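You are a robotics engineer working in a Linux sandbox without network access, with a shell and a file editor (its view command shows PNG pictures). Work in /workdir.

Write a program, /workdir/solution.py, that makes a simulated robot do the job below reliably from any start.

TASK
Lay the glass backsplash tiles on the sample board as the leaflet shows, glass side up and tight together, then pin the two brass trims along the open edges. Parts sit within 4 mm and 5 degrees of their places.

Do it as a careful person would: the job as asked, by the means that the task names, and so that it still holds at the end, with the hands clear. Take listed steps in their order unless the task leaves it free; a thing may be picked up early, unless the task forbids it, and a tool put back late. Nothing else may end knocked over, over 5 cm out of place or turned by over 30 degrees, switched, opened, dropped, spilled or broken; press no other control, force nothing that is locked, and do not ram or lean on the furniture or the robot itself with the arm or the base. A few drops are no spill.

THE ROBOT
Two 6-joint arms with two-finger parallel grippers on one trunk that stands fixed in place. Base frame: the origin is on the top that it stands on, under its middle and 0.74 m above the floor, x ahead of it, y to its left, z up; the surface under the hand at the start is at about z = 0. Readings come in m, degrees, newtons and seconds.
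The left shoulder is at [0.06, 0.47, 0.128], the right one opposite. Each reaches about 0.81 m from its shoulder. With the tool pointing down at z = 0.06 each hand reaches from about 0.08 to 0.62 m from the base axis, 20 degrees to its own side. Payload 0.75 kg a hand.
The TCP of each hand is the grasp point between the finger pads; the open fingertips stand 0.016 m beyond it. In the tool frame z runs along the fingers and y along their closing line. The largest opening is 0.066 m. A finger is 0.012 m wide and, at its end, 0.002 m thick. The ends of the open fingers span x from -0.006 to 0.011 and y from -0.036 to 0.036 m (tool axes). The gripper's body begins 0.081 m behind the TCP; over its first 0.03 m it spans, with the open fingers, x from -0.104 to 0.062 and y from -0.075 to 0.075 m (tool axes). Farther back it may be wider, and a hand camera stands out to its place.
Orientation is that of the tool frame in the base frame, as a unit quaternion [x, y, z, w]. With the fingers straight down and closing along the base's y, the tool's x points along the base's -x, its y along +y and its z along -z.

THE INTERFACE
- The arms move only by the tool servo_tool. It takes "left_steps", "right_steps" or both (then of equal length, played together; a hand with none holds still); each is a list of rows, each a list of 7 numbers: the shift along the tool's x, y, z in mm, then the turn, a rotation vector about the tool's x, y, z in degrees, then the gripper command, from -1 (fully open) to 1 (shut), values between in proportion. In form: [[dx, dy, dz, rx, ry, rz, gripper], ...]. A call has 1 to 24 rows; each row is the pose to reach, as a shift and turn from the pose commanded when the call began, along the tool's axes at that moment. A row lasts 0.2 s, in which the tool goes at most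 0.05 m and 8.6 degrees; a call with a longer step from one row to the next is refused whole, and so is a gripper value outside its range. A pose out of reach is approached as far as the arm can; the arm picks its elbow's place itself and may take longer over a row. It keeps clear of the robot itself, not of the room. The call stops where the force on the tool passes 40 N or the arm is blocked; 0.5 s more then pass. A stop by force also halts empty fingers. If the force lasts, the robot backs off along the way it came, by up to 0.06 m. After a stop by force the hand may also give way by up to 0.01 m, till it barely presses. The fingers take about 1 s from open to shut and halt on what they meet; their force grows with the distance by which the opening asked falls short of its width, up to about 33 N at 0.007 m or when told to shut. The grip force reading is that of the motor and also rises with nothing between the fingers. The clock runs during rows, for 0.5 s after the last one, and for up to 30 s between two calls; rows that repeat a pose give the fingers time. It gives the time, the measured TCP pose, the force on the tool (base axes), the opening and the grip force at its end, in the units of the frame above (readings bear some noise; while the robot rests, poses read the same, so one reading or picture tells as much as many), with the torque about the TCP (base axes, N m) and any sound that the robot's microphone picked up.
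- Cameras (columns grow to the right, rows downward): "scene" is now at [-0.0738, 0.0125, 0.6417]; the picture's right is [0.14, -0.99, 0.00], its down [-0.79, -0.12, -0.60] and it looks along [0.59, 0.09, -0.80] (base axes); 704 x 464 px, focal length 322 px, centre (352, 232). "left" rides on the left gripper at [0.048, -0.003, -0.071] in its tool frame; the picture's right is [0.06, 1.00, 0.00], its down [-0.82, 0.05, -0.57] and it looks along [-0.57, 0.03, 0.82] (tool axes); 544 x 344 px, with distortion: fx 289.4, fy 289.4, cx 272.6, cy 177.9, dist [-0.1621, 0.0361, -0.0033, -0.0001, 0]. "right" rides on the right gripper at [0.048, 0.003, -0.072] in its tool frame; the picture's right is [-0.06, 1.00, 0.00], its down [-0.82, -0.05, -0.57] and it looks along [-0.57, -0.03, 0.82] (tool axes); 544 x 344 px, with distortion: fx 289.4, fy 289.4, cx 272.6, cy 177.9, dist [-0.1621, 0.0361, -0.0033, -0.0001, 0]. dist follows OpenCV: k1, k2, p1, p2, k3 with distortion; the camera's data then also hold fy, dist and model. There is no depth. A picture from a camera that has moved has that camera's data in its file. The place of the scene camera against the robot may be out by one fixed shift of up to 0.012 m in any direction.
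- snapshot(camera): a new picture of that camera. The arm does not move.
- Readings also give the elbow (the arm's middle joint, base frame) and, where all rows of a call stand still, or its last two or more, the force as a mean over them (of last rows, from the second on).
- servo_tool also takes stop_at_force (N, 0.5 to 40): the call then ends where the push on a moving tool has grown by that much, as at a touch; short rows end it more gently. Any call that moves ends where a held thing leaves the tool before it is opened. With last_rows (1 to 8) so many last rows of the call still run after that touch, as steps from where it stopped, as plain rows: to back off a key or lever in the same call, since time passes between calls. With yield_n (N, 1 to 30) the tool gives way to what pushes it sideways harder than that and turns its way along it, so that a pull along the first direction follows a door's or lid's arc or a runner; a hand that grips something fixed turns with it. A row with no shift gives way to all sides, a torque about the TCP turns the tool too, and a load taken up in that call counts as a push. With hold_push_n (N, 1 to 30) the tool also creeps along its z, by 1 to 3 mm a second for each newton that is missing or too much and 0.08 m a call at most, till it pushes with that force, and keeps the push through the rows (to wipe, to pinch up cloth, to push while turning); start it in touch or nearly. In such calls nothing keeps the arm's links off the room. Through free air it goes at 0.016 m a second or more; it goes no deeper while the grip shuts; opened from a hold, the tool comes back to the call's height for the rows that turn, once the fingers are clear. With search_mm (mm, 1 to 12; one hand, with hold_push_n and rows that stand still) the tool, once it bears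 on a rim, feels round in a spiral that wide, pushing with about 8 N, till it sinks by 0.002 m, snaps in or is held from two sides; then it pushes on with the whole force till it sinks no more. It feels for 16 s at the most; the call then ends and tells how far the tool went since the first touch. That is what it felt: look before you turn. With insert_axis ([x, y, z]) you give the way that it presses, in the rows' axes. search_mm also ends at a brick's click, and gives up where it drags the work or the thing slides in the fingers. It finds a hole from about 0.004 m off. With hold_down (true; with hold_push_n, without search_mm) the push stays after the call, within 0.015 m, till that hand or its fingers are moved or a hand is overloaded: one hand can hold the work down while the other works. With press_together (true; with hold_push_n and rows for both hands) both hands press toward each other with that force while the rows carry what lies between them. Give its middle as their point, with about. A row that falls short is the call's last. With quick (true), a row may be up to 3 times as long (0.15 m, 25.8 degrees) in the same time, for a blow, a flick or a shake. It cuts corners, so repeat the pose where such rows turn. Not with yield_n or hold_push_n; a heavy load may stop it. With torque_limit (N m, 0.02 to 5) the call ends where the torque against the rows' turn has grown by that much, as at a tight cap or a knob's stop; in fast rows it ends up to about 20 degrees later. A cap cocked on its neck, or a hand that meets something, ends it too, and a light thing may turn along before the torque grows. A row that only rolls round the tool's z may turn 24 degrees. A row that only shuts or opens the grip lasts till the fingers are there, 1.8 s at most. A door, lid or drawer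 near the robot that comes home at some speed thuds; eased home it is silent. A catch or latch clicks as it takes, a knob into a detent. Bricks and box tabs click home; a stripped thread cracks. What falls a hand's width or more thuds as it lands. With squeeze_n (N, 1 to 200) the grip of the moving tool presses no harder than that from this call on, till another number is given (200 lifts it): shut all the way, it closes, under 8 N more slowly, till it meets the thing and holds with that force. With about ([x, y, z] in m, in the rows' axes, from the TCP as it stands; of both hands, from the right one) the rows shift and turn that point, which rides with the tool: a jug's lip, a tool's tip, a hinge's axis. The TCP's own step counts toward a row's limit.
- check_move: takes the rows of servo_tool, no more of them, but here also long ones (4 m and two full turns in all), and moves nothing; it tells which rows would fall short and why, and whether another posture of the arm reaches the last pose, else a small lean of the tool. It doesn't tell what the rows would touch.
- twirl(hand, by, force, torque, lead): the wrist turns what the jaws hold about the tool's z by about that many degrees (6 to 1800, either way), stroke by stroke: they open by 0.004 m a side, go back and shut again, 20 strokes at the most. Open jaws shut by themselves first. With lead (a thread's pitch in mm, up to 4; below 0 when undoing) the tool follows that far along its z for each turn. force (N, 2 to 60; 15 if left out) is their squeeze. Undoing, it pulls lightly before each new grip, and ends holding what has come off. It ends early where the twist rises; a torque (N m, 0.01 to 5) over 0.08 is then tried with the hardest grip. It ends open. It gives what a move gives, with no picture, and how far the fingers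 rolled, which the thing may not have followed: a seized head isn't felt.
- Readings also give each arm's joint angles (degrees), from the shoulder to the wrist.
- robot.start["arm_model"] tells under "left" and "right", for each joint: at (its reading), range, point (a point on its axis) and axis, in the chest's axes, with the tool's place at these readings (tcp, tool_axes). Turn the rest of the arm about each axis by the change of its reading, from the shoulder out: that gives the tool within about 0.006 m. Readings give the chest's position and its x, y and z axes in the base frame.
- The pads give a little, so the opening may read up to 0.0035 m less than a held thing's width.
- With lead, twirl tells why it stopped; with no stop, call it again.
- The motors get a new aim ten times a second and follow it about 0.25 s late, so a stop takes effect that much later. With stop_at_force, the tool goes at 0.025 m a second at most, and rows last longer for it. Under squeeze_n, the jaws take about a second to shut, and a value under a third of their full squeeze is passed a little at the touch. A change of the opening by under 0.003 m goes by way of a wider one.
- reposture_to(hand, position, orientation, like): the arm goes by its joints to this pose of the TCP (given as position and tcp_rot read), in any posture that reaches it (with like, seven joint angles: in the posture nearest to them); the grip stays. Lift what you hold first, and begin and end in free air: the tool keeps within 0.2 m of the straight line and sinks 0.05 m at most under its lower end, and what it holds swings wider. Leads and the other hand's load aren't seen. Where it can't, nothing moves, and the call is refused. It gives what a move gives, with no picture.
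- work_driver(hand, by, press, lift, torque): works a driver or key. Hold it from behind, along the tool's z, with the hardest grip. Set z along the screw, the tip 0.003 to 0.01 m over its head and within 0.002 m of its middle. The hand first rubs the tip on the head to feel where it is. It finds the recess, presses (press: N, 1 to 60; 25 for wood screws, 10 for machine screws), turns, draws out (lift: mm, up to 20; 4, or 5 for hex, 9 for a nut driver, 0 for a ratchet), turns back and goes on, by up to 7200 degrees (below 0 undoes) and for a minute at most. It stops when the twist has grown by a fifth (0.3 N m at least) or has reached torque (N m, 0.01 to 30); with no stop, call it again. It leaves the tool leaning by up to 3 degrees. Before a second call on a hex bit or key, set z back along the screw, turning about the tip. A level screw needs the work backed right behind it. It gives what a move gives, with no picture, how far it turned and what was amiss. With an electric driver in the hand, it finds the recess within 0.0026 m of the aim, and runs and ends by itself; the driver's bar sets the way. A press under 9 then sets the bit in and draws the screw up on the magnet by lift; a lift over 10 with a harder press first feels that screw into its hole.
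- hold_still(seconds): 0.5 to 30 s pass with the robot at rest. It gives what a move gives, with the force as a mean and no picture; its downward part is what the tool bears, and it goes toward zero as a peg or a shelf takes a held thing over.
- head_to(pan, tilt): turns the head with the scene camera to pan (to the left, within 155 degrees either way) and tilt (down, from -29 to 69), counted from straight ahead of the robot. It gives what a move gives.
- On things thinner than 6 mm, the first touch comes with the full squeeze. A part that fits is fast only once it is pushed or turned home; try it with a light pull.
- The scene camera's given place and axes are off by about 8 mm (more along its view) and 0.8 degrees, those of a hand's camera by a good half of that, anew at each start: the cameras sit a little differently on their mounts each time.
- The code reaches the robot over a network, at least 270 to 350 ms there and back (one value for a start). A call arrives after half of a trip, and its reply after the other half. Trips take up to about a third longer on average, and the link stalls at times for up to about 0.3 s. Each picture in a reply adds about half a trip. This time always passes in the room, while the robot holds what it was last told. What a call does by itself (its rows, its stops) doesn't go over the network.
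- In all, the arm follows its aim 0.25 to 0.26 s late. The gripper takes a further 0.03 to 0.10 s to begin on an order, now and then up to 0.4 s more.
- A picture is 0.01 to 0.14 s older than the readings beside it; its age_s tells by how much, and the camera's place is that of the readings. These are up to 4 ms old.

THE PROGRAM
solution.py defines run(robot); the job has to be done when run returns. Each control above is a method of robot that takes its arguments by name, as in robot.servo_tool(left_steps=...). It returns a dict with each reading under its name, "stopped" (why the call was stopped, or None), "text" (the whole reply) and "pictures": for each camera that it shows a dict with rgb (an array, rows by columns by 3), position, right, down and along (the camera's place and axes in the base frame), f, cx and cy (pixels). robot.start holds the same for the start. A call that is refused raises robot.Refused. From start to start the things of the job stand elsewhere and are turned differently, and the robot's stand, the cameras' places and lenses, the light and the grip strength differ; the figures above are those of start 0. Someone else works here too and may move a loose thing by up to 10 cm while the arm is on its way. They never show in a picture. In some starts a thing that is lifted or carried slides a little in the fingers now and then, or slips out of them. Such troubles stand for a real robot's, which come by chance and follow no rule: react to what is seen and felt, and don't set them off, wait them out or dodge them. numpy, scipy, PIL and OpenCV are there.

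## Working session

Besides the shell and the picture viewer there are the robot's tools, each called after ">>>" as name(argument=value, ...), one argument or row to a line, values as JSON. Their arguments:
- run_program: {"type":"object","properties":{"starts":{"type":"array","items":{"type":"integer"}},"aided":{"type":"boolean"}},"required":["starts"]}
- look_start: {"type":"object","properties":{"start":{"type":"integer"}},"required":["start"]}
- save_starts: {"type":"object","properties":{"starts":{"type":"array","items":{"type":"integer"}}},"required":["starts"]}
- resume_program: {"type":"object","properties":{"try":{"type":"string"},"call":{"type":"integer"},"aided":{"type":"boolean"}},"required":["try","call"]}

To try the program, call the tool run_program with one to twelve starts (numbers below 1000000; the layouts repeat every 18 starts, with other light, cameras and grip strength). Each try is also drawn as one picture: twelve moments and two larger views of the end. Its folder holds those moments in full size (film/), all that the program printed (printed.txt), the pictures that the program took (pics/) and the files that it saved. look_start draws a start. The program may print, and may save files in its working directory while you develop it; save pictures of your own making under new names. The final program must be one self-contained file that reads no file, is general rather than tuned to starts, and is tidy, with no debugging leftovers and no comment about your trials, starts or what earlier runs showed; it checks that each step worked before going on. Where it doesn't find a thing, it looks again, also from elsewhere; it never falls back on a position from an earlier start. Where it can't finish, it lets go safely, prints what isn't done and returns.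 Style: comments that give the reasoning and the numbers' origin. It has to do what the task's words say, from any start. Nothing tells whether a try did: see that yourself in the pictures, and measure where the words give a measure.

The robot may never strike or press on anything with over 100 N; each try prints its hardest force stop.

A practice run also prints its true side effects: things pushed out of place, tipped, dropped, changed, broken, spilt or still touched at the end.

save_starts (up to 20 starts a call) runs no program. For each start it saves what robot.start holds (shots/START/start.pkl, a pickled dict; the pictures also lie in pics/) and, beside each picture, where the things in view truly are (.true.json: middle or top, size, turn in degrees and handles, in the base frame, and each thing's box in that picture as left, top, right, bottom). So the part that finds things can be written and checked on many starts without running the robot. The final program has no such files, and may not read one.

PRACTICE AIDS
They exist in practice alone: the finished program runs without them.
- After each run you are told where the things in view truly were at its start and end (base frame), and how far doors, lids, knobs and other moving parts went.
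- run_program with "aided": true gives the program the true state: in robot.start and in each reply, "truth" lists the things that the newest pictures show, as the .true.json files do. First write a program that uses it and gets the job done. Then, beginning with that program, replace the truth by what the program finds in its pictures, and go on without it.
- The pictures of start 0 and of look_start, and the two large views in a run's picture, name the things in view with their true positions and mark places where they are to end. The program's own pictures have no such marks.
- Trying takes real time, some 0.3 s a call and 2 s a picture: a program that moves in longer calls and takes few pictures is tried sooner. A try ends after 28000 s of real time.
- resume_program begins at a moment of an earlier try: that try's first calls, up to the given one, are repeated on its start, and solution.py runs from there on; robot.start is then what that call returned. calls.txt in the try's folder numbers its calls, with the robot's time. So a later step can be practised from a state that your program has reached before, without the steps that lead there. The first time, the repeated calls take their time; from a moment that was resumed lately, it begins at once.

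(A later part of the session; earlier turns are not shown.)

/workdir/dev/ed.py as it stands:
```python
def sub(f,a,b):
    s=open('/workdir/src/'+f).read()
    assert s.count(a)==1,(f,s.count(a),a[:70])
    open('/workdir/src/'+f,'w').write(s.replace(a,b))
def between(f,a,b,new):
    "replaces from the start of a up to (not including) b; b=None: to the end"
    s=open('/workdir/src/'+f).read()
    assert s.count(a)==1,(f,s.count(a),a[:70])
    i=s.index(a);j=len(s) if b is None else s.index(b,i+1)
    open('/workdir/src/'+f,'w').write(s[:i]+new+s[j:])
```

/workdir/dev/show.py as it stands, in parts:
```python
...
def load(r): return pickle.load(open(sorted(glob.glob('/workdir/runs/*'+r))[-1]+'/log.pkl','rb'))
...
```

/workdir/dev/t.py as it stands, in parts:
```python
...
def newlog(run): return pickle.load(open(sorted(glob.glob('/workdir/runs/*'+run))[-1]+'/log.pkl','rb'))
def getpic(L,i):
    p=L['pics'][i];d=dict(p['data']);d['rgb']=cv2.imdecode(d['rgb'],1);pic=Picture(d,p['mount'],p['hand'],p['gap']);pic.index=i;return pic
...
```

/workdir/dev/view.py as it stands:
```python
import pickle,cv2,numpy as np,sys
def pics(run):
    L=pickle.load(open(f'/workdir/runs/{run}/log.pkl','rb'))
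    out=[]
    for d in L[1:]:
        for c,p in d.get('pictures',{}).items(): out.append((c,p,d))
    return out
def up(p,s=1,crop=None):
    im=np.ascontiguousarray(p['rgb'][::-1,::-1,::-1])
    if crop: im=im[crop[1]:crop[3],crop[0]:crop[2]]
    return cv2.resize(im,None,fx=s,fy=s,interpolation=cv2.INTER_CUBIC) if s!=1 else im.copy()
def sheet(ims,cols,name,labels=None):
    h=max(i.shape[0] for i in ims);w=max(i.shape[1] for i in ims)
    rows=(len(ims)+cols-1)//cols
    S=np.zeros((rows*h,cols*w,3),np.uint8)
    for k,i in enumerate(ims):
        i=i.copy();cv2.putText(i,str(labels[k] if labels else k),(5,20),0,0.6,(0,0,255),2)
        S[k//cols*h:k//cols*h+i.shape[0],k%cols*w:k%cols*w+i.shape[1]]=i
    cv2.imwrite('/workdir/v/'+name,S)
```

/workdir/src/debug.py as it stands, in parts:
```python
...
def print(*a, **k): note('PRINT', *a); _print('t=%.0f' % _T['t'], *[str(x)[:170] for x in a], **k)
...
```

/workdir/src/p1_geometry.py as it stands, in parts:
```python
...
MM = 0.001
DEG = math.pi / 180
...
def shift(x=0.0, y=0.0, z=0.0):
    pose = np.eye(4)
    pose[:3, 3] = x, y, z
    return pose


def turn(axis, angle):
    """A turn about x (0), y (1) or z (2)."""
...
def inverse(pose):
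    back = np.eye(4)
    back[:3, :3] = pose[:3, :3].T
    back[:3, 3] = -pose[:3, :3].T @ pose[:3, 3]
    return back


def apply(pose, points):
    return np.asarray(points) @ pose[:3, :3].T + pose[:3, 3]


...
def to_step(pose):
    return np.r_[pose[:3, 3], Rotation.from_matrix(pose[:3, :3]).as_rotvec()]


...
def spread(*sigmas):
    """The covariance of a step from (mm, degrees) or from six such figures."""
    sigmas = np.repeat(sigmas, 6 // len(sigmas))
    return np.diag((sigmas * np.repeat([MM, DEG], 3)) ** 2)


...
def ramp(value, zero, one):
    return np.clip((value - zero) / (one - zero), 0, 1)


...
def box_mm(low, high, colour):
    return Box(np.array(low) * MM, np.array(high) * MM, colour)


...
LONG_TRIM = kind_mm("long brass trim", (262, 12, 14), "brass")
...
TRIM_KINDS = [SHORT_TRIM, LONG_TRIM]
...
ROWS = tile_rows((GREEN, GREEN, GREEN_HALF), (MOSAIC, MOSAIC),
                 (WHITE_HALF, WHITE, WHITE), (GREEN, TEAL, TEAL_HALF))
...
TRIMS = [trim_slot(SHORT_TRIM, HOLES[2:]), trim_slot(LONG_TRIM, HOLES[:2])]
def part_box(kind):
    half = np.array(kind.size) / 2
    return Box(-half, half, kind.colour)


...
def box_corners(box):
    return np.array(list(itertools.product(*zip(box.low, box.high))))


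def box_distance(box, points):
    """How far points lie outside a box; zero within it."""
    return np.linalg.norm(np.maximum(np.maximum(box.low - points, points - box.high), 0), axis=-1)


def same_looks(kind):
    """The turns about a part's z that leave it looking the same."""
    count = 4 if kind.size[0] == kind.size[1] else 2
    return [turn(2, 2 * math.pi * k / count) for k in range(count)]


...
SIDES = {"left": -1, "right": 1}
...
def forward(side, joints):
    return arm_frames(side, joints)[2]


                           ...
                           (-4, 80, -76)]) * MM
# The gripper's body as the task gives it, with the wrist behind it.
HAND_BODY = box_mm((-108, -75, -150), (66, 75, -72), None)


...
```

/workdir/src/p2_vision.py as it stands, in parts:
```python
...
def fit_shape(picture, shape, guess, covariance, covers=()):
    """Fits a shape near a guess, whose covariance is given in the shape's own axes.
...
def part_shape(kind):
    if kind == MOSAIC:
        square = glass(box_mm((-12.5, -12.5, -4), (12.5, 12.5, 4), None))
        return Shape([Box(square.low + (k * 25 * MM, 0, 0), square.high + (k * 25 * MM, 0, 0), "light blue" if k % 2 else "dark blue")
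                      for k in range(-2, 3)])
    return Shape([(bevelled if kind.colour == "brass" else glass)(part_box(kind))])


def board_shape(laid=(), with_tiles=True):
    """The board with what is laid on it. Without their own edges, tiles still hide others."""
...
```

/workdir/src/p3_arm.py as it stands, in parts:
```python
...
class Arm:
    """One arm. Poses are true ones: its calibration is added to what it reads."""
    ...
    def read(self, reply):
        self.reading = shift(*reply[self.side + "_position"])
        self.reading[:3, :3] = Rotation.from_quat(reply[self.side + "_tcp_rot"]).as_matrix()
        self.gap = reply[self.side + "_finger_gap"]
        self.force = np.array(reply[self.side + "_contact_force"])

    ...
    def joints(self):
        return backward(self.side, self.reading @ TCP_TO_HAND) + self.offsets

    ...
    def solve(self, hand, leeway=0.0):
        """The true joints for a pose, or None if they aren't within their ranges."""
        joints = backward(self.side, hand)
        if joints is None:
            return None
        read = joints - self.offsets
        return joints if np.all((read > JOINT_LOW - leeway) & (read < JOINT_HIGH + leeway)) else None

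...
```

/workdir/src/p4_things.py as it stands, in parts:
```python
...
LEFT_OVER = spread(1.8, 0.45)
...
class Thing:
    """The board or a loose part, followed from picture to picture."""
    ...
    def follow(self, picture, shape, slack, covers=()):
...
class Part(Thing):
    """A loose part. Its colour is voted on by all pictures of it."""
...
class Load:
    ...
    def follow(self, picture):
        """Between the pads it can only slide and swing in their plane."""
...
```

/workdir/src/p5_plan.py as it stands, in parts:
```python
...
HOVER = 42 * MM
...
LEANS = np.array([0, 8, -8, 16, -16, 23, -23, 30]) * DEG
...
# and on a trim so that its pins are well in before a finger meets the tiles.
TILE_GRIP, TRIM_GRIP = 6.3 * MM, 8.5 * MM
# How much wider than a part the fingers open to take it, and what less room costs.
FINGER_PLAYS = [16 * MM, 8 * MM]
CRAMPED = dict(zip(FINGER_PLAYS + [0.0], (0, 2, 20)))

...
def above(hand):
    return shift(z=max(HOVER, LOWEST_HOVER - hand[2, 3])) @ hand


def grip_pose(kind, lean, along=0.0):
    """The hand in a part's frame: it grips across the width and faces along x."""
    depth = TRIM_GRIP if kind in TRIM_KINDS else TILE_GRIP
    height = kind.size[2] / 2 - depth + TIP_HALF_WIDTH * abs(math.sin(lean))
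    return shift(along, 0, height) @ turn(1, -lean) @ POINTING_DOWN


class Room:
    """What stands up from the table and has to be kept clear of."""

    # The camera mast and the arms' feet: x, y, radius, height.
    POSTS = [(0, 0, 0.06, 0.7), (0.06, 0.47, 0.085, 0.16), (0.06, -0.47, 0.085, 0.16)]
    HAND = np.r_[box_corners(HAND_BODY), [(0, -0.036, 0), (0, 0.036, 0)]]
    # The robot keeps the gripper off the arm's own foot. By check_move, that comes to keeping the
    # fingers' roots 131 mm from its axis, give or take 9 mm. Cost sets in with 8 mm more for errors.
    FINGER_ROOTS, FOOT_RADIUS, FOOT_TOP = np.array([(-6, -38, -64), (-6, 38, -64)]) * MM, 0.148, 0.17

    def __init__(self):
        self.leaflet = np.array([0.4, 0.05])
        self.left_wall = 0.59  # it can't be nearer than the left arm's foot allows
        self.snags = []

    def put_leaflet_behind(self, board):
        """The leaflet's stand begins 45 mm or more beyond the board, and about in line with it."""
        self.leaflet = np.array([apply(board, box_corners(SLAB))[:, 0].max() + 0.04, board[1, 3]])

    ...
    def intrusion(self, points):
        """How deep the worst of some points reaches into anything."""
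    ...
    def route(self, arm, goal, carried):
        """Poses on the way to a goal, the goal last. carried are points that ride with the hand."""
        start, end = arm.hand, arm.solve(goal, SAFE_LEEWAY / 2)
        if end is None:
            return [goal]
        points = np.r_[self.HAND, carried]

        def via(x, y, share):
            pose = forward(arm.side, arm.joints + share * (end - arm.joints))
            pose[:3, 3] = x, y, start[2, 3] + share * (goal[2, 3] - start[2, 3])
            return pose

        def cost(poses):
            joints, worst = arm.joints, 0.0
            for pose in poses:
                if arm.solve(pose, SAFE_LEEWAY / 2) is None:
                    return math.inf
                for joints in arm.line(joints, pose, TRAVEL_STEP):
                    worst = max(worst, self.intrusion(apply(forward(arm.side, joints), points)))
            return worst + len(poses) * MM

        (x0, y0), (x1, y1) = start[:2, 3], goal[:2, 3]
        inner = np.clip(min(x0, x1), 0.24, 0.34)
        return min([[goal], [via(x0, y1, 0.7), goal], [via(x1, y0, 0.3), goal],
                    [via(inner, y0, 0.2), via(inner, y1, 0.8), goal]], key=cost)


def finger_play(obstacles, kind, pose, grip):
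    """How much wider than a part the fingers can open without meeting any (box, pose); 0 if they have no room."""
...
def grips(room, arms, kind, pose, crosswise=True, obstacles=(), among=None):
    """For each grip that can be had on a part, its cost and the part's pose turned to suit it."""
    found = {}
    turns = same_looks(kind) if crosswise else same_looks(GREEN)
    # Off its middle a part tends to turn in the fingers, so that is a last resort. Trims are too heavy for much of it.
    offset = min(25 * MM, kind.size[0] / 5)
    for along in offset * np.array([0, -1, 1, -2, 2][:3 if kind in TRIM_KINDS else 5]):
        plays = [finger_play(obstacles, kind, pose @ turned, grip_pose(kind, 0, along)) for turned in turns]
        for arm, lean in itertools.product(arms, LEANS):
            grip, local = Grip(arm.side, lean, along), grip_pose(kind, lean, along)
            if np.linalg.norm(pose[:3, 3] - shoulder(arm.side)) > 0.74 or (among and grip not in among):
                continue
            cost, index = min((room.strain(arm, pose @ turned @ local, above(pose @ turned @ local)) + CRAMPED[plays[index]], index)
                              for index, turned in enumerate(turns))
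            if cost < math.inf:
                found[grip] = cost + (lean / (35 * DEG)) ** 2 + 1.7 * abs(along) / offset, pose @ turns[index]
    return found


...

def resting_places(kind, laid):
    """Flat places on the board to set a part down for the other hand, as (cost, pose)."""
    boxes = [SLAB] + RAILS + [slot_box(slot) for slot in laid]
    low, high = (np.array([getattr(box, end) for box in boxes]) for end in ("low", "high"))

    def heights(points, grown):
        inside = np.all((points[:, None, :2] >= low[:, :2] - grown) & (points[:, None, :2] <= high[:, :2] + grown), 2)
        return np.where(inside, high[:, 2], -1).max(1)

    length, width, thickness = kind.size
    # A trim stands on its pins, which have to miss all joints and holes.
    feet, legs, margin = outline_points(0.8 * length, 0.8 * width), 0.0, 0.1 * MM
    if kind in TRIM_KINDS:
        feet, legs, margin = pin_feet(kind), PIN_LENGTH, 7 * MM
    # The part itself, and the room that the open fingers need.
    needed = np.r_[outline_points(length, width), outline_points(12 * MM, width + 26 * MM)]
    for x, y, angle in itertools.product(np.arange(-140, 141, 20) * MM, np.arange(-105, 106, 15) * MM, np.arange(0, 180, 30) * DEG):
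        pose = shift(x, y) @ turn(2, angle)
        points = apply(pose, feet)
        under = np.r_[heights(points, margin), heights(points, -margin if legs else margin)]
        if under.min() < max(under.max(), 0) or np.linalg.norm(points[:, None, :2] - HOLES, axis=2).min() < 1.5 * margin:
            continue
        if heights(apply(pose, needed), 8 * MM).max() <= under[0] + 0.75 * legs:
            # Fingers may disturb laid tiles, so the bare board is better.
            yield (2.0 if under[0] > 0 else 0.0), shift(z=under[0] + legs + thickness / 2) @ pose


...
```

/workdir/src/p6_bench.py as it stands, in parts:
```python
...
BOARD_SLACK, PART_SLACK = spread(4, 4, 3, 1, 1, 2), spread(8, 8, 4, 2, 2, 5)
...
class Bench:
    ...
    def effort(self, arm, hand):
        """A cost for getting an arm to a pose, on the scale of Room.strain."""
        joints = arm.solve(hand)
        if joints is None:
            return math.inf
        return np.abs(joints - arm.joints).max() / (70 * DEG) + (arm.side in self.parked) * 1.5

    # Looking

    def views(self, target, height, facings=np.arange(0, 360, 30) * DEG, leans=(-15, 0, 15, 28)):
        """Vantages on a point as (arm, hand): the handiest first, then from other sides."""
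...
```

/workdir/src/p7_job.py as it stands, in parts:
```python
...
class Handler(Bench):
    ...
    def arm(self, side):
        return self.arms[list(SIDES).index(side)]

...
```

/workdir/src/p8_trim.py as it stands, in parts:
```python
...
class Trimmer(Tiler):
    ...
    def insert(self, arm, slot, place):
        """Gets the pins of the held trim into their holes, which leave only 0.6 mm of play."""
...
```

```bash
cd /workdir && cat runs/018*/notes.txt | cut -c1-170 | head -60; echo; cat runs/019*/notes.txt | cut -c1-170 | head -80
```

```text
474 t=1141 p0 PRINT ['white tile? [590 109  20] | long brass  [ 389 -403   17] | short brass [ 333 -295   30]']
481 t=1158 p2 pick True right short brass trim [ 332. -295.   30.] lean 16 gap 11.1
485 t=1168 p3 lower [ 2.8 -0.2  1.2 -0.1 -0.5  0.1]
491 t=1177 p5 PRINT short right (13.5, 2, 0) gap 13.7 low [-7.2 -4.7 10.2] butt [-0.3 -2.2  9.9] ease [-0.4 -1.8 10.1] swept [4.2 3.3 6.2]
491 t=1177 p5 PRINT     TRUE xy [ 0.  -2.4] z 9 yaw -1 tilt 0 ft [0.02, 0.043] B [0.367, 0.111]
491 t=1177 p5 PRINT     TRUE xy [-0.4  0.7] z 0 yaw 0 tilt 6 ft [0.011, 0.035] B [0.367, 0.111]
499 t=1192 p7 pick True right short brass trim [396.  -7.  30.] lean 17 gap 11.2
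503 t=1200 p8 lower [ 1.1  0.3  2.9  0.3 -0.5  0. ]
509 t=1210 p10 PRINT short right (13.5, 0, 0) gap 13.5 low [-8.9 -4.2 11.9] butt [ 5.2 -4.5 11.9] ease [ 5.2 -4.4 12.4] swept [ 7.1  4.9 10.3]
509 t=1210 p10 PRINT     TRUE xy [ 0.4 -5.5] z 9 yaw 0 tilt 0 ft [0.02, 0.044] B [0.367, 0.111]
509 t=1210 p10 PRINT     TRUE xy [-0.2  1.7] z 7 yaw 0 tilt 20 ft [0.017, 0.044] B [0.367, 0.111]
512 t=1215 p11 PRINT Not done, because the short brass trim is no longer at [ 0.4 -0.   0. ]: short brass trim, long brass trim

481 t=1157 p2 pick True right short brass trim [ 332. -295.   31.] lean 16 gap 11.1
485 t=1167 p3 lower [ 2.4 -0.   1.3 -0.1 -0.4 -0.1]
487 t=1169 p4     caged [-8.  -3.9  3.5] gap 14.0 TRUE [-8.6 -4.8] z9 y0 t1 B[367, 111]
490 t=1172 p6     butted [ 5.4 -2.8  0.6] gap 11.7 TRUE [ 1.  -2.6] z9 y0 t0 B[367, 111]
493 t=1179 p7     sweep [10.8  1.7 -0. ] gap 13.2 TRUE [-0.4  0.7] z0 y0 t6 B[367, 111]
495 t=1182 p8     sweep [11.4 -2.3 -0.7] gap 13.2 TRUE [-0.8 -1.2] z0 y0 t6 B[367, 111]
497 t=1185 p9     sweep [11.8  0.4 -1.1] gap 13.1 TRUE [-0.6 -0.2] z0 y0 t0 B[367, 111]
499 t=1188 p10     sweep [10.5 -0.6 -2. ] gap 13.1 TRUE [-0.6 -0.2] z0 y0 t0 B[367, 111]
501 t=1192 p11 PRINT short right TRUE [-0.6 -0.2] z0 y0 t0 B[367, 111]
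509 t=1209 p12 lower [ 1.7  0.3  0.9  0.3 -0.3 -0.1]
511 t=1212 p13     caged [-10.   -5.1   0.8] gap 13.4 TRUE [-9.6 -4.6] z9 y0 t0 B[367, 111]
514 t=1215 p15     butted [ 0.5 -1.3  0.7] gap 11.6 TRUE [ 0.2 -1.4] z8 y-2 t1 B[367, 111]
517 t=1221 p16     sweep [10.4  2.5  0.4] gap 13.9 TRUE [-0.4  0.7] z0 y0 t6 B[367, 111]
519 t=1225 p17     sweep [ 9.7 -2.8  1.2] gap 14.0 TRUE [ 0.2 -1.4] z0 y0 t7 B[367, 111]
521 t=1228 p18     sweep [9.4 1.1 2.6] gap 13.9 TRUE [ 0.4 -0.4] z0 y0 t1 B[367, 111]
523 t=1230 p19     sweep [9.3 0.5 0. ] gap 13.5 TRUE [ 0.4 -0.4] z0 y0 t0 B[367, 111]
525 t=1234 p20 PRINT short right TRUE [ 0.4 -0.4] z0 y0 t0 B[367, 111]
533 t=1252 p21 lower [ 1.   0.2  0.2  0.1 -0.3  0. ]
535 t=1254 p22     caged [-9.7 -5.   2.4] gap 13.1 TRUE [-10.9  -6.4] z9 y0 t0 B[367, 111]
538 t=1258 p24     butted [ 1.2 -2.3  2. ] gap 11.8 TRUE [ 1.  -2.6] z9 y-1 t0 B[367, 111]
541 t=1264 p25     sweep [11.4  2.4  5. ] gap 13.9 TRUE [-0.6 -0.2] z5 y-1 t8 B[367, 111]
543 t=1268 p26     sweep [ 9.8 -3.   4.2] gap 13.9 TRUE [-1.  -2.2] z5 y-1 t5 B[367, 111]
545 t=1271 p27     sweep [11.1  2.   3. ] gap 13.4 TRUE [-0.6 -0.2] z5 y-1 t8 B[367, 111]
547 t=1274 p28     sweep [9.8 1.2 4.3] gap 13.4 TRUE [-0.6 -0.2] z5 y-1 t6 B[367, 111]
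549 t=1278 p29 PRINT short right TRUE [-0.8 -1.2] z5 y-1 t3 B[367, 111]
557 t=1296 p30 lower [-0.1  0.5  3.   0.3 -0.2  0.3]
559 t=1298 p31     caged [-10.4  -4.4   0.9] gap 13.6 TRUE [-13.7  -4.8] z9 y1 t0 B[367, 111]
562 t=1301 p33     butted [ 4.3 -4.3  0.5] gap 11.5 TRUE [ 0.6 -4.6] z9 y0 t0 B[367, 111]
565 t=1308 p34     sweep [9.1 2.4 0.9] gap 13.9 TRUE [-0.4  0.7] z0 y0 t6 B[367, 111]
567 t=1311 p35     sweep [ 8.8 -2.   1.6] gap 13.9 TRUE [-0.8 -1.2] z0 y0 t6 B[367, 111]
569 t=1314 p36     sweep [9.4 0.7 0.5] gap 13.8 TRUE [-0.6 -0.2] z0 y0 t0 B[367, 111]
571 t=1317 p37     sweep [8.7 0.4 1.9] gap 13.8 TRUE [-0.6 -0.2] z0 y0 t0 B[367, 111]
573 t=1320 p38 PRINT short right TRUE [-0.6 -0.2] z0 y0 t0 B[367, 111]
592 t=1366 p44 pick True right long brass trim [ 335. -397.   16.] lean -23 gap 11.3
593 t=1370 p44 [stopped: stopped in row 13 (right hand): the held thing left the tool; the commanded pose is now the measured one]
593 t=1370 p44 PRINT Not done, because the right arm stopped in row 13 (right hand): the held thing left the tool; the commanded pose is now the measured one: long brass 
```

```bash
cd /workdir && export OMP_NUM_THREADS=1 && cat > dev/tseat.py <<'EOF'
exec(open('/workdir/dev/t.py').read())
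L=newlog('019_start0');laid=sum(ROWS,[]);slot=TRIMS[0]
for i,p in enumerate(L['pics'][:39]):
    if 'insert' not in p['where']: continue
    pic=getpic(L,i);T={t['name']:t for t in p['truth']}
    b=Thing(p['board'],spread(1,.3));ok=b.follow(pic,board_shape(laid),BOARD_SLACK,[(part_box(slot.kind),p['board']@slot.place@shift(z=.005))])
    out=[]
    for z in (0,.0045,.009):
        f=fit_shape(pic,part_shape(slot.kind),b.pose@slot.place@shift(z=z),spread(1.2,3,5,4,3,1.5))
        s=to_step(inverse(b.pose@slot.place)@f.pose)
        out.append('%.2f %s'%(f.support,np.round(s*U,1)))
    print(i,ok,'z%.0f t%d'%(T[slot.kind.name]['centre'][2]*1e3-23,T[slot.kind.name]['tilt']),' | '.join(out))
EOF
python3 dev/tseat.py; python3 dev/show.py 019_start0 6,10,25,28 2 1 nodots
```

```text
3 True z42 t1 0.40 [ 0.  -2.7  0.2  0.6 -0.3  0.1] | 0.42 [ 0.1 -3.2  6.6  0.7 -1.4  0. ] | 0.43 [-0.  -3.3  8.8  0.7 -0.   0.1]
4 True z9 t1 0.90 [-0.1 -4.4 10.4  1.  -0.8 -0.1] | 0.90 [ 0.  -4.5 12.4  1.1  0.5  0.1] | 0.89 [-0.1 -4.4 10.7  0.7 -1.1 -0.1]
5 True z9 t0 0.98 [-0.3 -3.2  9.5 -0.2 -0.1  0.6] | 0.94 [-0.1 -2.7  9.9  0.3 -1.   0.2] | 0.97 [-0.4 -3.  11.6 -0.1  1.2  0.4]
6 True z9 t0 0.95 [-0.1 -2.7 10.  -0.3 -1.3  0.1] | 0.96 [-0.1 -2.6 10.   1.1 -1.   0.2] | 0.99 [-0.5 -2.9 11.7 -0.2  1.3  0.4]
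7 True z0 t6 0.95 [ 0.1  1.6  2.8 -1.2 -1.8  0. ] | 0.96 [ 0.1  1.7  0.3 -1.3 -3.4 -0.2] | 0.95 [ 0.2  1.5  3.5 -1.1 -1.3  0.1]
8 True z0 t6 0.96 [ 0.3 -2.   4.2  0.9 -0.8 -0. ] | 0.96 [ 0.3 -2.   4.3  1.  -0.7 -0. ] | 0.96 [ 0.3 -2.   4.4  0.9 -0.7 -0. ]
9 True z0 t0 0.94 [ 0.3 -0.2  1.2 -1.4 -2.8  0. ] | 0.96 [ 0.3 -0.2  1.3 -1.5 -2.8  0. ] | 0.94 [ 0.3 -0.2  1.5 -1.6 -2.6  0. ]
10 True z0 t0 0.98 [ 0.4 -0.5  3.2 -1.  -1.3  0.1] | 0.95 [ 0.3 -0.4  1.8 -1.  -2.3 -0.1] | 0.95 [ 0.2 -0.3  0.9 -1.1 -2.9 -0.2]
12 True z49 t2 0.34 [ 0.  -0.8  0.4  0.2 -0.  -0.7] | 0.42 [ 0.  -7.8  7.4  1.9 -0.3 -0.6] | 0.45 [-0.  -7.6 10.1  1.4  0.4 -0.7]
13 True z9 t0 0.88 [ 0.1 -4.4 11.   0.7 -1.7 -0.1] | 0.93 [-0.2 -4.5 11.8  0.9  0.9  0. ] | 0.93 [-0.2 -4.5 11.9  1.   1.   0. ]
14 True z8 t1 0.88 [-0.  -1.1  9.4  0.3 -2.2 -1.9] | 0.97 [-0.4 -1.3 11.5  0.2  1.1 -1.6] | 0.97 [-0.4 -1.3 11.6  0.2  1.1 -1.7]
15 True z8 t1 0.97 [-0.3 -1.4  9.7  0.  -0.  -1.5] | 0.99 [-0.4 -1.2 11.5  0.1  1.1 -1.6] | 0.99 [-0.4 -1.2 11.6  0.1  1.1 -1.6]
16 True z0 t6 0.95 [-0.1  2.2  4.8 -1.3 -0.6  0.2] | 0.91 [-0.   2.5  1.5 -1.4 -2.7 -0.1] | 0.95 [-0.1  2.3  5.3 -1.3 -0.3  0.2]
17 True z0 t7 0.96 [ 0.3 -2.1  4.5  1.1 -0.7 -0. ] | 0.96 [ 0.3 -2.1  4.5  1.  -0.6 -0. ] | 0.96 [ 0.3 -2.2  4.6  0.8 -0.6 -0. ]
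18 True z0 t1 0.98 [ 0.3  0.6  1.5 -0.7 -2.6 -0.1] | 0.98 [ 0.3  0.7  1.6 -0.6 -2.6 -0.1] | 0.98 [ 0.4  0.5  4.3 -0.5 -0.8  0.1]
19 True z0 t0 0.96 [ 0.2  0.6  1.6  1.4 -2.5 -0.1] | 0.96 [ 0.2  0.6  1.7  1.5 -2.5 -0.1] | 0.96 [ 0.2  0.6  1.9  1.5 -2.4 -0.1]
21 True z50 t2 0.33 [-0.   0.6  0.5 -0.1 -0.  -0.2] | 0.36 [ 0.1  0.2  6.3  0.  -0.9 -0.3] | 0.34 [-0.  -0.   8.4  0.   0.3 -0.2]
22 True z9 t0 0.87 [-0.  -5.3 10.6  0.8 -1.2  0.2] | 0.90 [-0.1 -5.4 12.   1.3  0.9  0.4] | 0.93 [-0.4 -5.4 11.7  1.4  1.6  0.4]
23 True z9 t0 0.98 [-0.4 -2.4 11.8  1.   1.3 -1.1] | 0.95 [-0.4 -2.5 11.8  1.   1.3 -1.1] | 0.93 [-0.4 -2.2  9.6  0.9 -0.1 -1.3]
24 True z9 t0 0.94 [-0.3 -2.2  9.5  0.7 -0.2 -1.3] | 0.94 [-0.3 -2.2  9.5  0.7 -0.2 -1.3] | 1.00 [-0.4 -2.5 11.9  0.7  1.3 -1.1]
25 True z5 t8 0.86 [ 0.   2.2  5.1 -1.3 -3.3 -1.2] | 0.87 [ 0.1  2.2  5.3 -1.3 -3.2 -1.2] | 0.87 [-0.   2.2  5.4 -1.5 -3.1 -1.2]
26 True z5 t5 0.93 [-0.  -2.4  5.7  2.1 -3.  -1.4] | 1.00 [-0.3 -2.8  8.7  2.2 -1.1 -1.2] | 1.00 [-0.4 -2.9  9.1  2.2 -0.9 -1.2]
27 True z5 t8 0.90 [-0.   1.1  4.6 -3.3 -3.4 -1.4] | 0.86 [ 0.   1.1  4.7 -3.4 -3.3 -1.3] | 0.92 [-0.   0.8  7.4 -3.4 -1.5 -1. ]
28 True z5 t6 0.91 [ 0.1  0.8  4.2  0.7 -5.6 -1.2] | 0.98 [-0.   0.4  8.   0.7 -3.1 -1. ] | 0.98 [-0.   0.4  8.3  0.7 -3.  -1. ]
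30 True z51 t4 0.36 [ 0.   0.4  0.3 -0.2 -0.2  0.3] | 0.35 [-0.  -0.3  4.4  0.1  0.3 -0.6] | 0.38 [ 0.  -1.2  9.4  0.3  0.3 -1.5]
31 True z9 t0 0.91 [-0.  -4.7  7.8 -7.7 -1.8  0.8] | 0.94 [-0.  -5.  11.1 -6.8  0.4  1.2] | 0.94 [-0.1 -5.  11.4 -6.5  0.6  1.2]
32 True z9 t0 0.93 [-0.  -3.9 10.3  1.  -1.3 -0. ] | 0.94 [-0.1 -3.9 10.3  1.  -1.2 -0. ] | 0.96 [-0.4 -3.9  9.8  0.3  0.   0. ]
33 True z9 t0 0.95 [-0.1 -4.  10.2  1.4 -1.2  0. ] | 0.95 [-0.1 -4.  10.2  1.4 -1.2  0. ] | 0.97 [-0.4 -4.1  9.7  0.4 -0.   0. ]
34 True z0 t6 0.94 [ 0.1  2.1  1.3  0.1 -2.6 -0.5] | 0.96 [ 0.2  1.8  5.7  0.4  0.2 -0.1] | 0.93 [ 0.1  2.1  1.6  0.1 -2.5 -0.5]
35 True z0 t6 0.97 [ 0.4 -1.9  4.   0.9 -1.  -0.2] | 0.97 [ 0.4 -1.9  4.1  0.9 -0.9 -0.2] | 0.97 [ 0.3 -1.9  4.2  0.9 -0.8 -0.2]
36 True z0 t0 0.99 [ 0.4 -0.5  3.6 -0.9 -1.1  0.2] | 0.95 [ 0.3 -0.3  1.  -1.1 -2.8 -0.1] | 0.94 [ 0.3 -0.3  1.2 -1.1 -2.7 -0.1]
37 True z0 t0 0.99 [ 0.5 -0.2  4.2  0.1 -0.9  0.3] | 0.99 [ 0.4 -0.2  4.3  0.  -0.9  0.2] | 0.99 [ 0.5 -0.2  4.4  0.1 -0.8  0.3]
```

```bash
cd /workdir && export OMP_NUM_THREADS=1 && rm -rf old/src_020 && cp -r src old/src_020 && cat > /tmp/e.py <<'EOF'
import sys;sys.path.insert(0,'/workdir/dev')
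from ed import *
# --- plan: routes keep a carried part off the table; handover planner
sub('p5_plan.py','''            pose[:3, 3] = x, y, start[2, 3] + share * (goal[2, 3] - start[2, 3])
            return pose
''','''            pose[:3, 3] = x, y, start[2, 3] + share * (goal[2, 3] - start[2, 3]) if z is None else z
            return pose
''')
sub('p5_plan.py','def via(x, y, share):','def via(x, y, share, z=None):')
sub('p5_plan.py','''                    worst = max(worst, self.intrusion(apply(forward(arm.side, joints), points)))
''','''                    moved = apply(forward(arm.side, joints), points)
                    worst = max(worst, self.intrusion(moved), self.CLEAR_HEIGHT - moved[len(self.HAND):, 2].min(initial=1))
''')
sub('p5_plan.py','''        inner = np.clip(min(x0, x1), 0.24, 0.34)
        return min([[goal], [via(x0, y1, 0.7), goal], [via(x1, y0, 0.3), goal],
                    [via(inner, y0, 0.2), via(inner, y1, 0.8), goal]], key=cost)
''','''        inner = np.clip(min(x0, x1), 0.24, 0.34)
        routes = [[goal], [via(x0, y1, 0.7), goal], [via(x1, y0, 0.3), goal], [via(inner, y0, 0.2), via(inner, y1, 0.8), goal]]
        # A trim that is turned up on the way needs half its length of height for that.
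        routes += [[via(x, y, share, 0.2), goal] for x, y, share in ((x0, y0, 0.1), (x1, y1, 0.9), (inner, y0, 0.3), (inner, y1, 0.7))]
        return min(routes, key=cost)
''')
sub('p5_plan.py','''FOOT_TOP = np.array([(-6, -38, -64), (-6, 38, -64)]) * MM, 0.148, 0.17
''','''FOOT_TOP = np.array([(-6, -38, -64), (-6, 38, -64)]) * MM, 0.148, 0.17
    CLEAR_HEIGHT = 55 * MM  # of a carried part, over whatever lies on the table
''')
sub('p5_plan.py','''    offset = min(25 * MM, kind.size[0] / 5)
''','''    offset = TRIM_OFFSET if kind in TRIM_KINDS else min(25 * MM, kind.size[0] / 5)
''')
sub('p5_plan.py','''TILE_GRIP, TRIM_GRIP = 6.3 * MM, 8.5 * MM
''','''TILE_GRIP, TRIM_GRIP = 6.3 * MM, 8.5 * MM
# Two hands on one trim grip this far to either side of its middle, which leaves 12 mm between their fingers.
TRIM_OFFSET = 15 * MM
''')
sub('p5_plan.py','''def resting_places(kind, laid):''','''Handover = namedtuple("Handover", "cost giver first taker second meeting")


def plan_handover(room, arms, part, obstacles):
    """How one hand can lift a trim that lies on its back or side, and hold it out for the other to take by its face.

    first and second are the two hands in the trim's frame, meeting is the trim's pose in the air.
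    """
    kind, rng = part.kind, np.random.default_rng(0)
    as_it_lies = max((turn(0, quarters * math.pi / 2) for quarters in range(4)), key=lambda roll: (part.pose @ roll)[2, 2])
    seconds = [shift(along) @ turned @ grip_pose(kind, lean)
               for along in (TRIM_OFFSET, -TRIM_OFFSET) for turned in same_looks(kind) for lean in LEANS[[0, 3, 4, 6, 7]]]
    body = np.array(list(itertools.product(*np.linspace(HAND_BODY.low, HAND_BODY.high, 6).T)))
    lifts = []
    for giver, first in itertools.product(arms, (as_it_lies @ grip for grip in seconds)):
        hand = part.pose @ first
        cost = room.strain(giver, hand, above(hand)) + CRAMPED[finger_play(obstacles, kind, part.pose, first)]
        if cost < math.inf:
            # The second grip lies on the trim's other half, and keeps the grippers' bodies apart.
            matches = [index for index, second in enumerate(seconds) if first[0, 3] * second[0, 3] < 0
                       and box_distance(HAND_BODY, apply(inverse(first) @ second, body)).min() > 5 * MM]
            lifts.append((cost + 3 * first[0, 2] ** 2, giver, first, matches))

    def strain(arm, hand):
        return room.strain(arm, hand, hand @ shift(z=-HOVER))

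    best = Handover(math.inf, *[None] * 5)
    # Few poses suit both arms, and which ones depends on how the trim lies: so draw many between the arms.
    for _ in range(2500):
        meeting = shift(*rng.uniform((0.2, -0.12, 0.2), (0.4, 0.12, 0.33)))
        meeting[:3, :3] = Rotation.from_quat(rng.normal(size=4)).as_matrix()
        place_cost = room.intrusion(apply(meeting, box_corners(part_box(kind)))) / (4 * MM) + 5 * meeting[2, 3]
        for cost, giver, first, matches in lifts:
            if cost + place_cost < best.cost and (cost := cost + place_cost + strain(giver, meeting @ first)) < best.cost:
                taker = arms[arms[0] is giver]
                for second in (seconds[index] for index in matches):
                    total = cost + strain(taker, meeting @ second) + 3 * second[0, 2] ** 2
                    if total < best.cost:
                        best = Handover(total, giver, first, taker, second, meeting)
    return best


def resting_places(kind, laid):''')
EOF
python3 /tmp/e.py && cat > dev/thand.py <<'EOF'
exec(open('/workdir/dev/t.py').read())
class R: start=pickle.load(open('/workdir/shots/3/start.pkl','rb'))
arms=[Arm(R,s) for s in SIDES];room=Room();room.leaflet=np.array([.52,.05]);room.left_wall=.65
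for x,y,z,yaw,q in [(333,-417,7,-2,2),(340,-448,7,6,2),(333,-417,6,-2,1),(333,-417,6,-2,3),(350,0,26,90,1),(350,0,26,90,3),(450,100,26,0,1),(450,100,26,0,3),(170,-29,6,-86,1),(268,-514,6,25,3)]:
    part=Part(LONG_TRIM,shift(x*MM,y*MM,z*MM)@turn(2,yaw*DEG)@turn(0,q*math.pi/2),LEFT_OVER);t=time.time()
    h=plan_handover(room,arms,part,[])
    if h.giver is None: print(x,y,yaw,q,'none');continue
    with np.printoptions(precision=0):
        print(x,y,yaw,q,'cost %.1f %.0fs'%(h.cost,time.time()-t),h.giver.side,'leans',np.arcsin([h.first[0,2],h.second[0,2]])/DEG,'at',h.meeting[:3,3]*1e3,'bar',h.meeting[:3,0]*100,'\n    pick',h.giver.solve(part.pose@h.first)/DEG,'give',h.giver.solve(h.meeting@h.first)/DEG,'take',h.taker.solve(h.meeting@h.second)/DEG)
EOF
python3 dev/thand.py
```

```text
333 -417 -2 2 cost 1.0 1s right leans [ 0. -0.] at [368. -40. 202.] bar [ 30.  83. -47.] 
    pick [ 10.   3. 130.  -0.  47.  12.] give [ 39.  59.  70. 129. 116.  11.] take [-63.  20.  75.  10.  41.  33.]
340 -448 6 2 cost 1.0 1s right leans [ 0. -0.] at [368. -40. 202.] bar [ 30.  83. -47.] 
    pick [  5.   4. 129.  -0.  48.  -1.] give [ 39.  59.  70. 129. 116.  11.] take [-63.  20.  75.  10.  41.  33.]
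333 -417 -2 1 cost 1.5 3s right leans [ 16. -16.] at [320. -28. 201.] bar [  2.  95. -32.] 
    pick [ 15. -10. 147. -10.  28.  26.] give [ 82.  16. 110. -99.  70.  18.] take [-54.  18.  76. -24.  59.  44.]
333 -417 -2 3 cost 1.5 3s right leans [-16.  16.] at [245.  41. 206.] bar [82. 16. 54.] 
    pick [  8.  13. 117.   3.  65.   8.] give [67. 17. 72.  4. 60. 44.] take [-83.  -4. 133. 122.  38.  -7.]
350 0 90 1 cost 1.5 2s right leans [ 16. -16.] at [320. -28. 201.] bar [  2.  95. -32.] 
    pick [ 54.  33.  78.  11.  56. -41.] give [ 82.  16. 110. -99.  70.  18.] take [-54.  18.  76. -24.  59.  44.]
350 0 90 3 cost 1.5 3s left leans [-16.  16.] at [296.  59. 201.] bar [-39.  92.   7.] 
    pick [-54.  33.  78. -11.  56.  41.] give [-36.  25.  79. -59.  96.  23.] take [ 67.  18.  74.  -5.  53. -48.]
450 100 0 1 cost 1.5 2s left leans [ 16. -16.] at [289.  53. 204.] bar [ 57. -76.  30.] 
    pick [-49.  32.  80.  14.  58. -56.] give [-48.  -1. 104. -40.  50.  24.] take [ 75.  10.  98. -59.  29. -30.]
450 100 0 3 cost 1.5 2s left leans [ 16. -16.] at [299.  83. 200.] bar [ 17. -93. -33.] 
    pick [-49.  32.  80.  14.  58. -56.] give [-75.  30. 129. 139. 110. -35.] take [ 75.  16.  91. -57.  32.  15.]
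170 -29 -86 1 cost 1.5 4s left leans [ 16. -16.] at [289.  53. 204.] bar [ 57. -76.  30.] 
    pick [-76.  26.  95.  -4.  43.  12.] give [-48.  -1. 104. -40.  50.  24.] take [ 75.  10.  98. -59.  29. -30.]
268 -514 25 3 cost 1.5 3s right leans [-16.  16.] at [245.  41. 206.] bar [82. 16. 54.] 
    pick [ -2.   2. 134.  -8.  59. -22.] give [67. 17. 72.  4. 60. 44.] take [-83.  -4. 133. 122.  38.  -7.]
```

```bash
cd /workdir && export OMP_NUM_THREADS=1 && cat > /tmp/e.py <<'EOF'
import sys;sys.path.insert(0,'/workdir/dev')
from ed import *
sub('p5_plan.py','''        return room.strain(arm, hand, hand @ shift(z=-HOVER))
''','''        joints = arm.solve(hand)
        if joints is None:
            return math.inf
        # A hand that isn't pointing down may bring its body or its wrist near the table.
        bulk = apply(hand, np.r_[box_corners(HAND_BODY), box_corners(WRIST)])
        return (room.strain(arm, hand, hand @ shift(z=-HOVER)) + room.intrusion(bulk) / (8 * MM)
                + 20 * ramp(bulk[:, 2].min(), 0.09, 0.04) + 0.2 * joints[3] ** 2 + ((joints[4] - 65 * DEG) / (45 * DEG)) ** 4)
''')
sub('p1_geometry.py','''# The gripper's body as the task gives it, with the wrist behind it.
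HAND_BODY = box_mm((-108, -75, -150), (66, 75, -72), None)
''','''# The gripper's body as the task gives it, and the wrist behind it.
HAND_BODY = box_mm((-108, -75, -150), (66, 75, -72), None)
WRIST = box_mm((-40, -40, -250), (40, 40, -150), None)
''')
sub('p5_plan.py','for _ in range(2500):','for _ in range(4000):')
sub('p5_plan.py','rng.uniform((0.2, -0.12, 0.2), (0.4, 0.12, 0.33))','rng.uniform((0.22, -0.12, 0.2), (0.42, 0.12, 0.33))')
EOF
python3 /tmp/e.py && python3 dev/thand.py
```

```text
333 -417 -2 2 cost 2.5 34s right leans [-16. -16.] at [393. -91. 209.] bar [46.  1. 89.] 
    pick [  8.  13. 117.   3.  66.   8.] give [ 25.  14. 100.  83.  66. -82.] take [-45.  35.  73. -87.  52.  75.]
340 -448 6 2 cost 2.5 20s right leans [-16. -16.] at [393. -91. 209.] bar [46.  1. 89.] 
    pick [  5.   9. 123.  -0.  64.  -1.] give [ 26.  14. 106.  86.  65. -88.] take [-43.  35.  67. -83.  54.  68.]
333 -417 -2 1 cost 1.9 11s right leans [-16.  16.] at [243.  28. 222.] bar [-97.  22.   1.] 
    pick [  8.  13. 117.   3.  65.   8.] give [ 79.  11.  82. -20.  56. -77.] take [-44.  13.  91. -61.  72.  -4.]
333 -417 -2 3 cost 1.9 12s right leans [-16.  16.] at [371. -49. 203.] bar [ 73. -61.  29.] 
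    pick [  8.  13. 117.   3.  65.   8.] give [50.  5. 95.  5. 40. 75.] take [-46.  23.  79. -58.  51.  22.]
350 0 90 1 cost 2.0 17s right leans [ 16. -16.] at [383.   2. 211.] bar [-88.  46.  14.] 
    pick [ 54.  33.  78.  11.  56. -41.] give [  42.   21.   74.   41.   59. -127.] take [-41.  22.  74. -48.  65. -11.]
350 0 90 3 cost 1.9 13s left leans [-16.  16.] at [324.  57. 225.] bar [-93.  36.  -6.] 
    pick [-54.  33.  78. -11.  56.  41.] give [-48.  -1. 100. -32.  48. -16.] take [52. 18. 79. 39. 44. 45.]
450 100 0 1 cost 2.0 9s left leans [ 16. -16.] at [311. -70. 212.] bar [ 86. -51.  -0.] 
    pick [-49.  32.  80.  14.  58. -56.] give [-50.  20.  87. -74.  50.  11.] take [46.  7. 86. 23. 68. 69.]
450 100 0 3 cost 2.0 9s left leans [ 16. -16.] at [273.  79. 223.] bar [-51. -85. -16.] 
    pick [-49.  32.  80.  14.  58. -56.] give [-64.  -3.  96.   8.  61.  61.] take [ 49.  31.  68.  69.  76. -22.]
170 -29 -86 1 cost 1.9 18s right leans [-16.  16.] at [285.   2. 231.] bar [-86. -49.  16.] 
    pick [ 73.  18. 109.   9.  38. -28.] give [51. 10. 86. 42. 62. 18.] take [-51.   5.  95. -43.  46. -56.]
268 -514 25 3 cost 1.9 9s right leans [-16.  16.] at [371. -49. 203.] bar [ 73. -61.  29.] 
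    pick [ -2.   2. 134.  -8.  59. -22.] give [50.  5. 95.  5. 40. 75.] take [-46.  23.  79. -58.  51.  22.]
```

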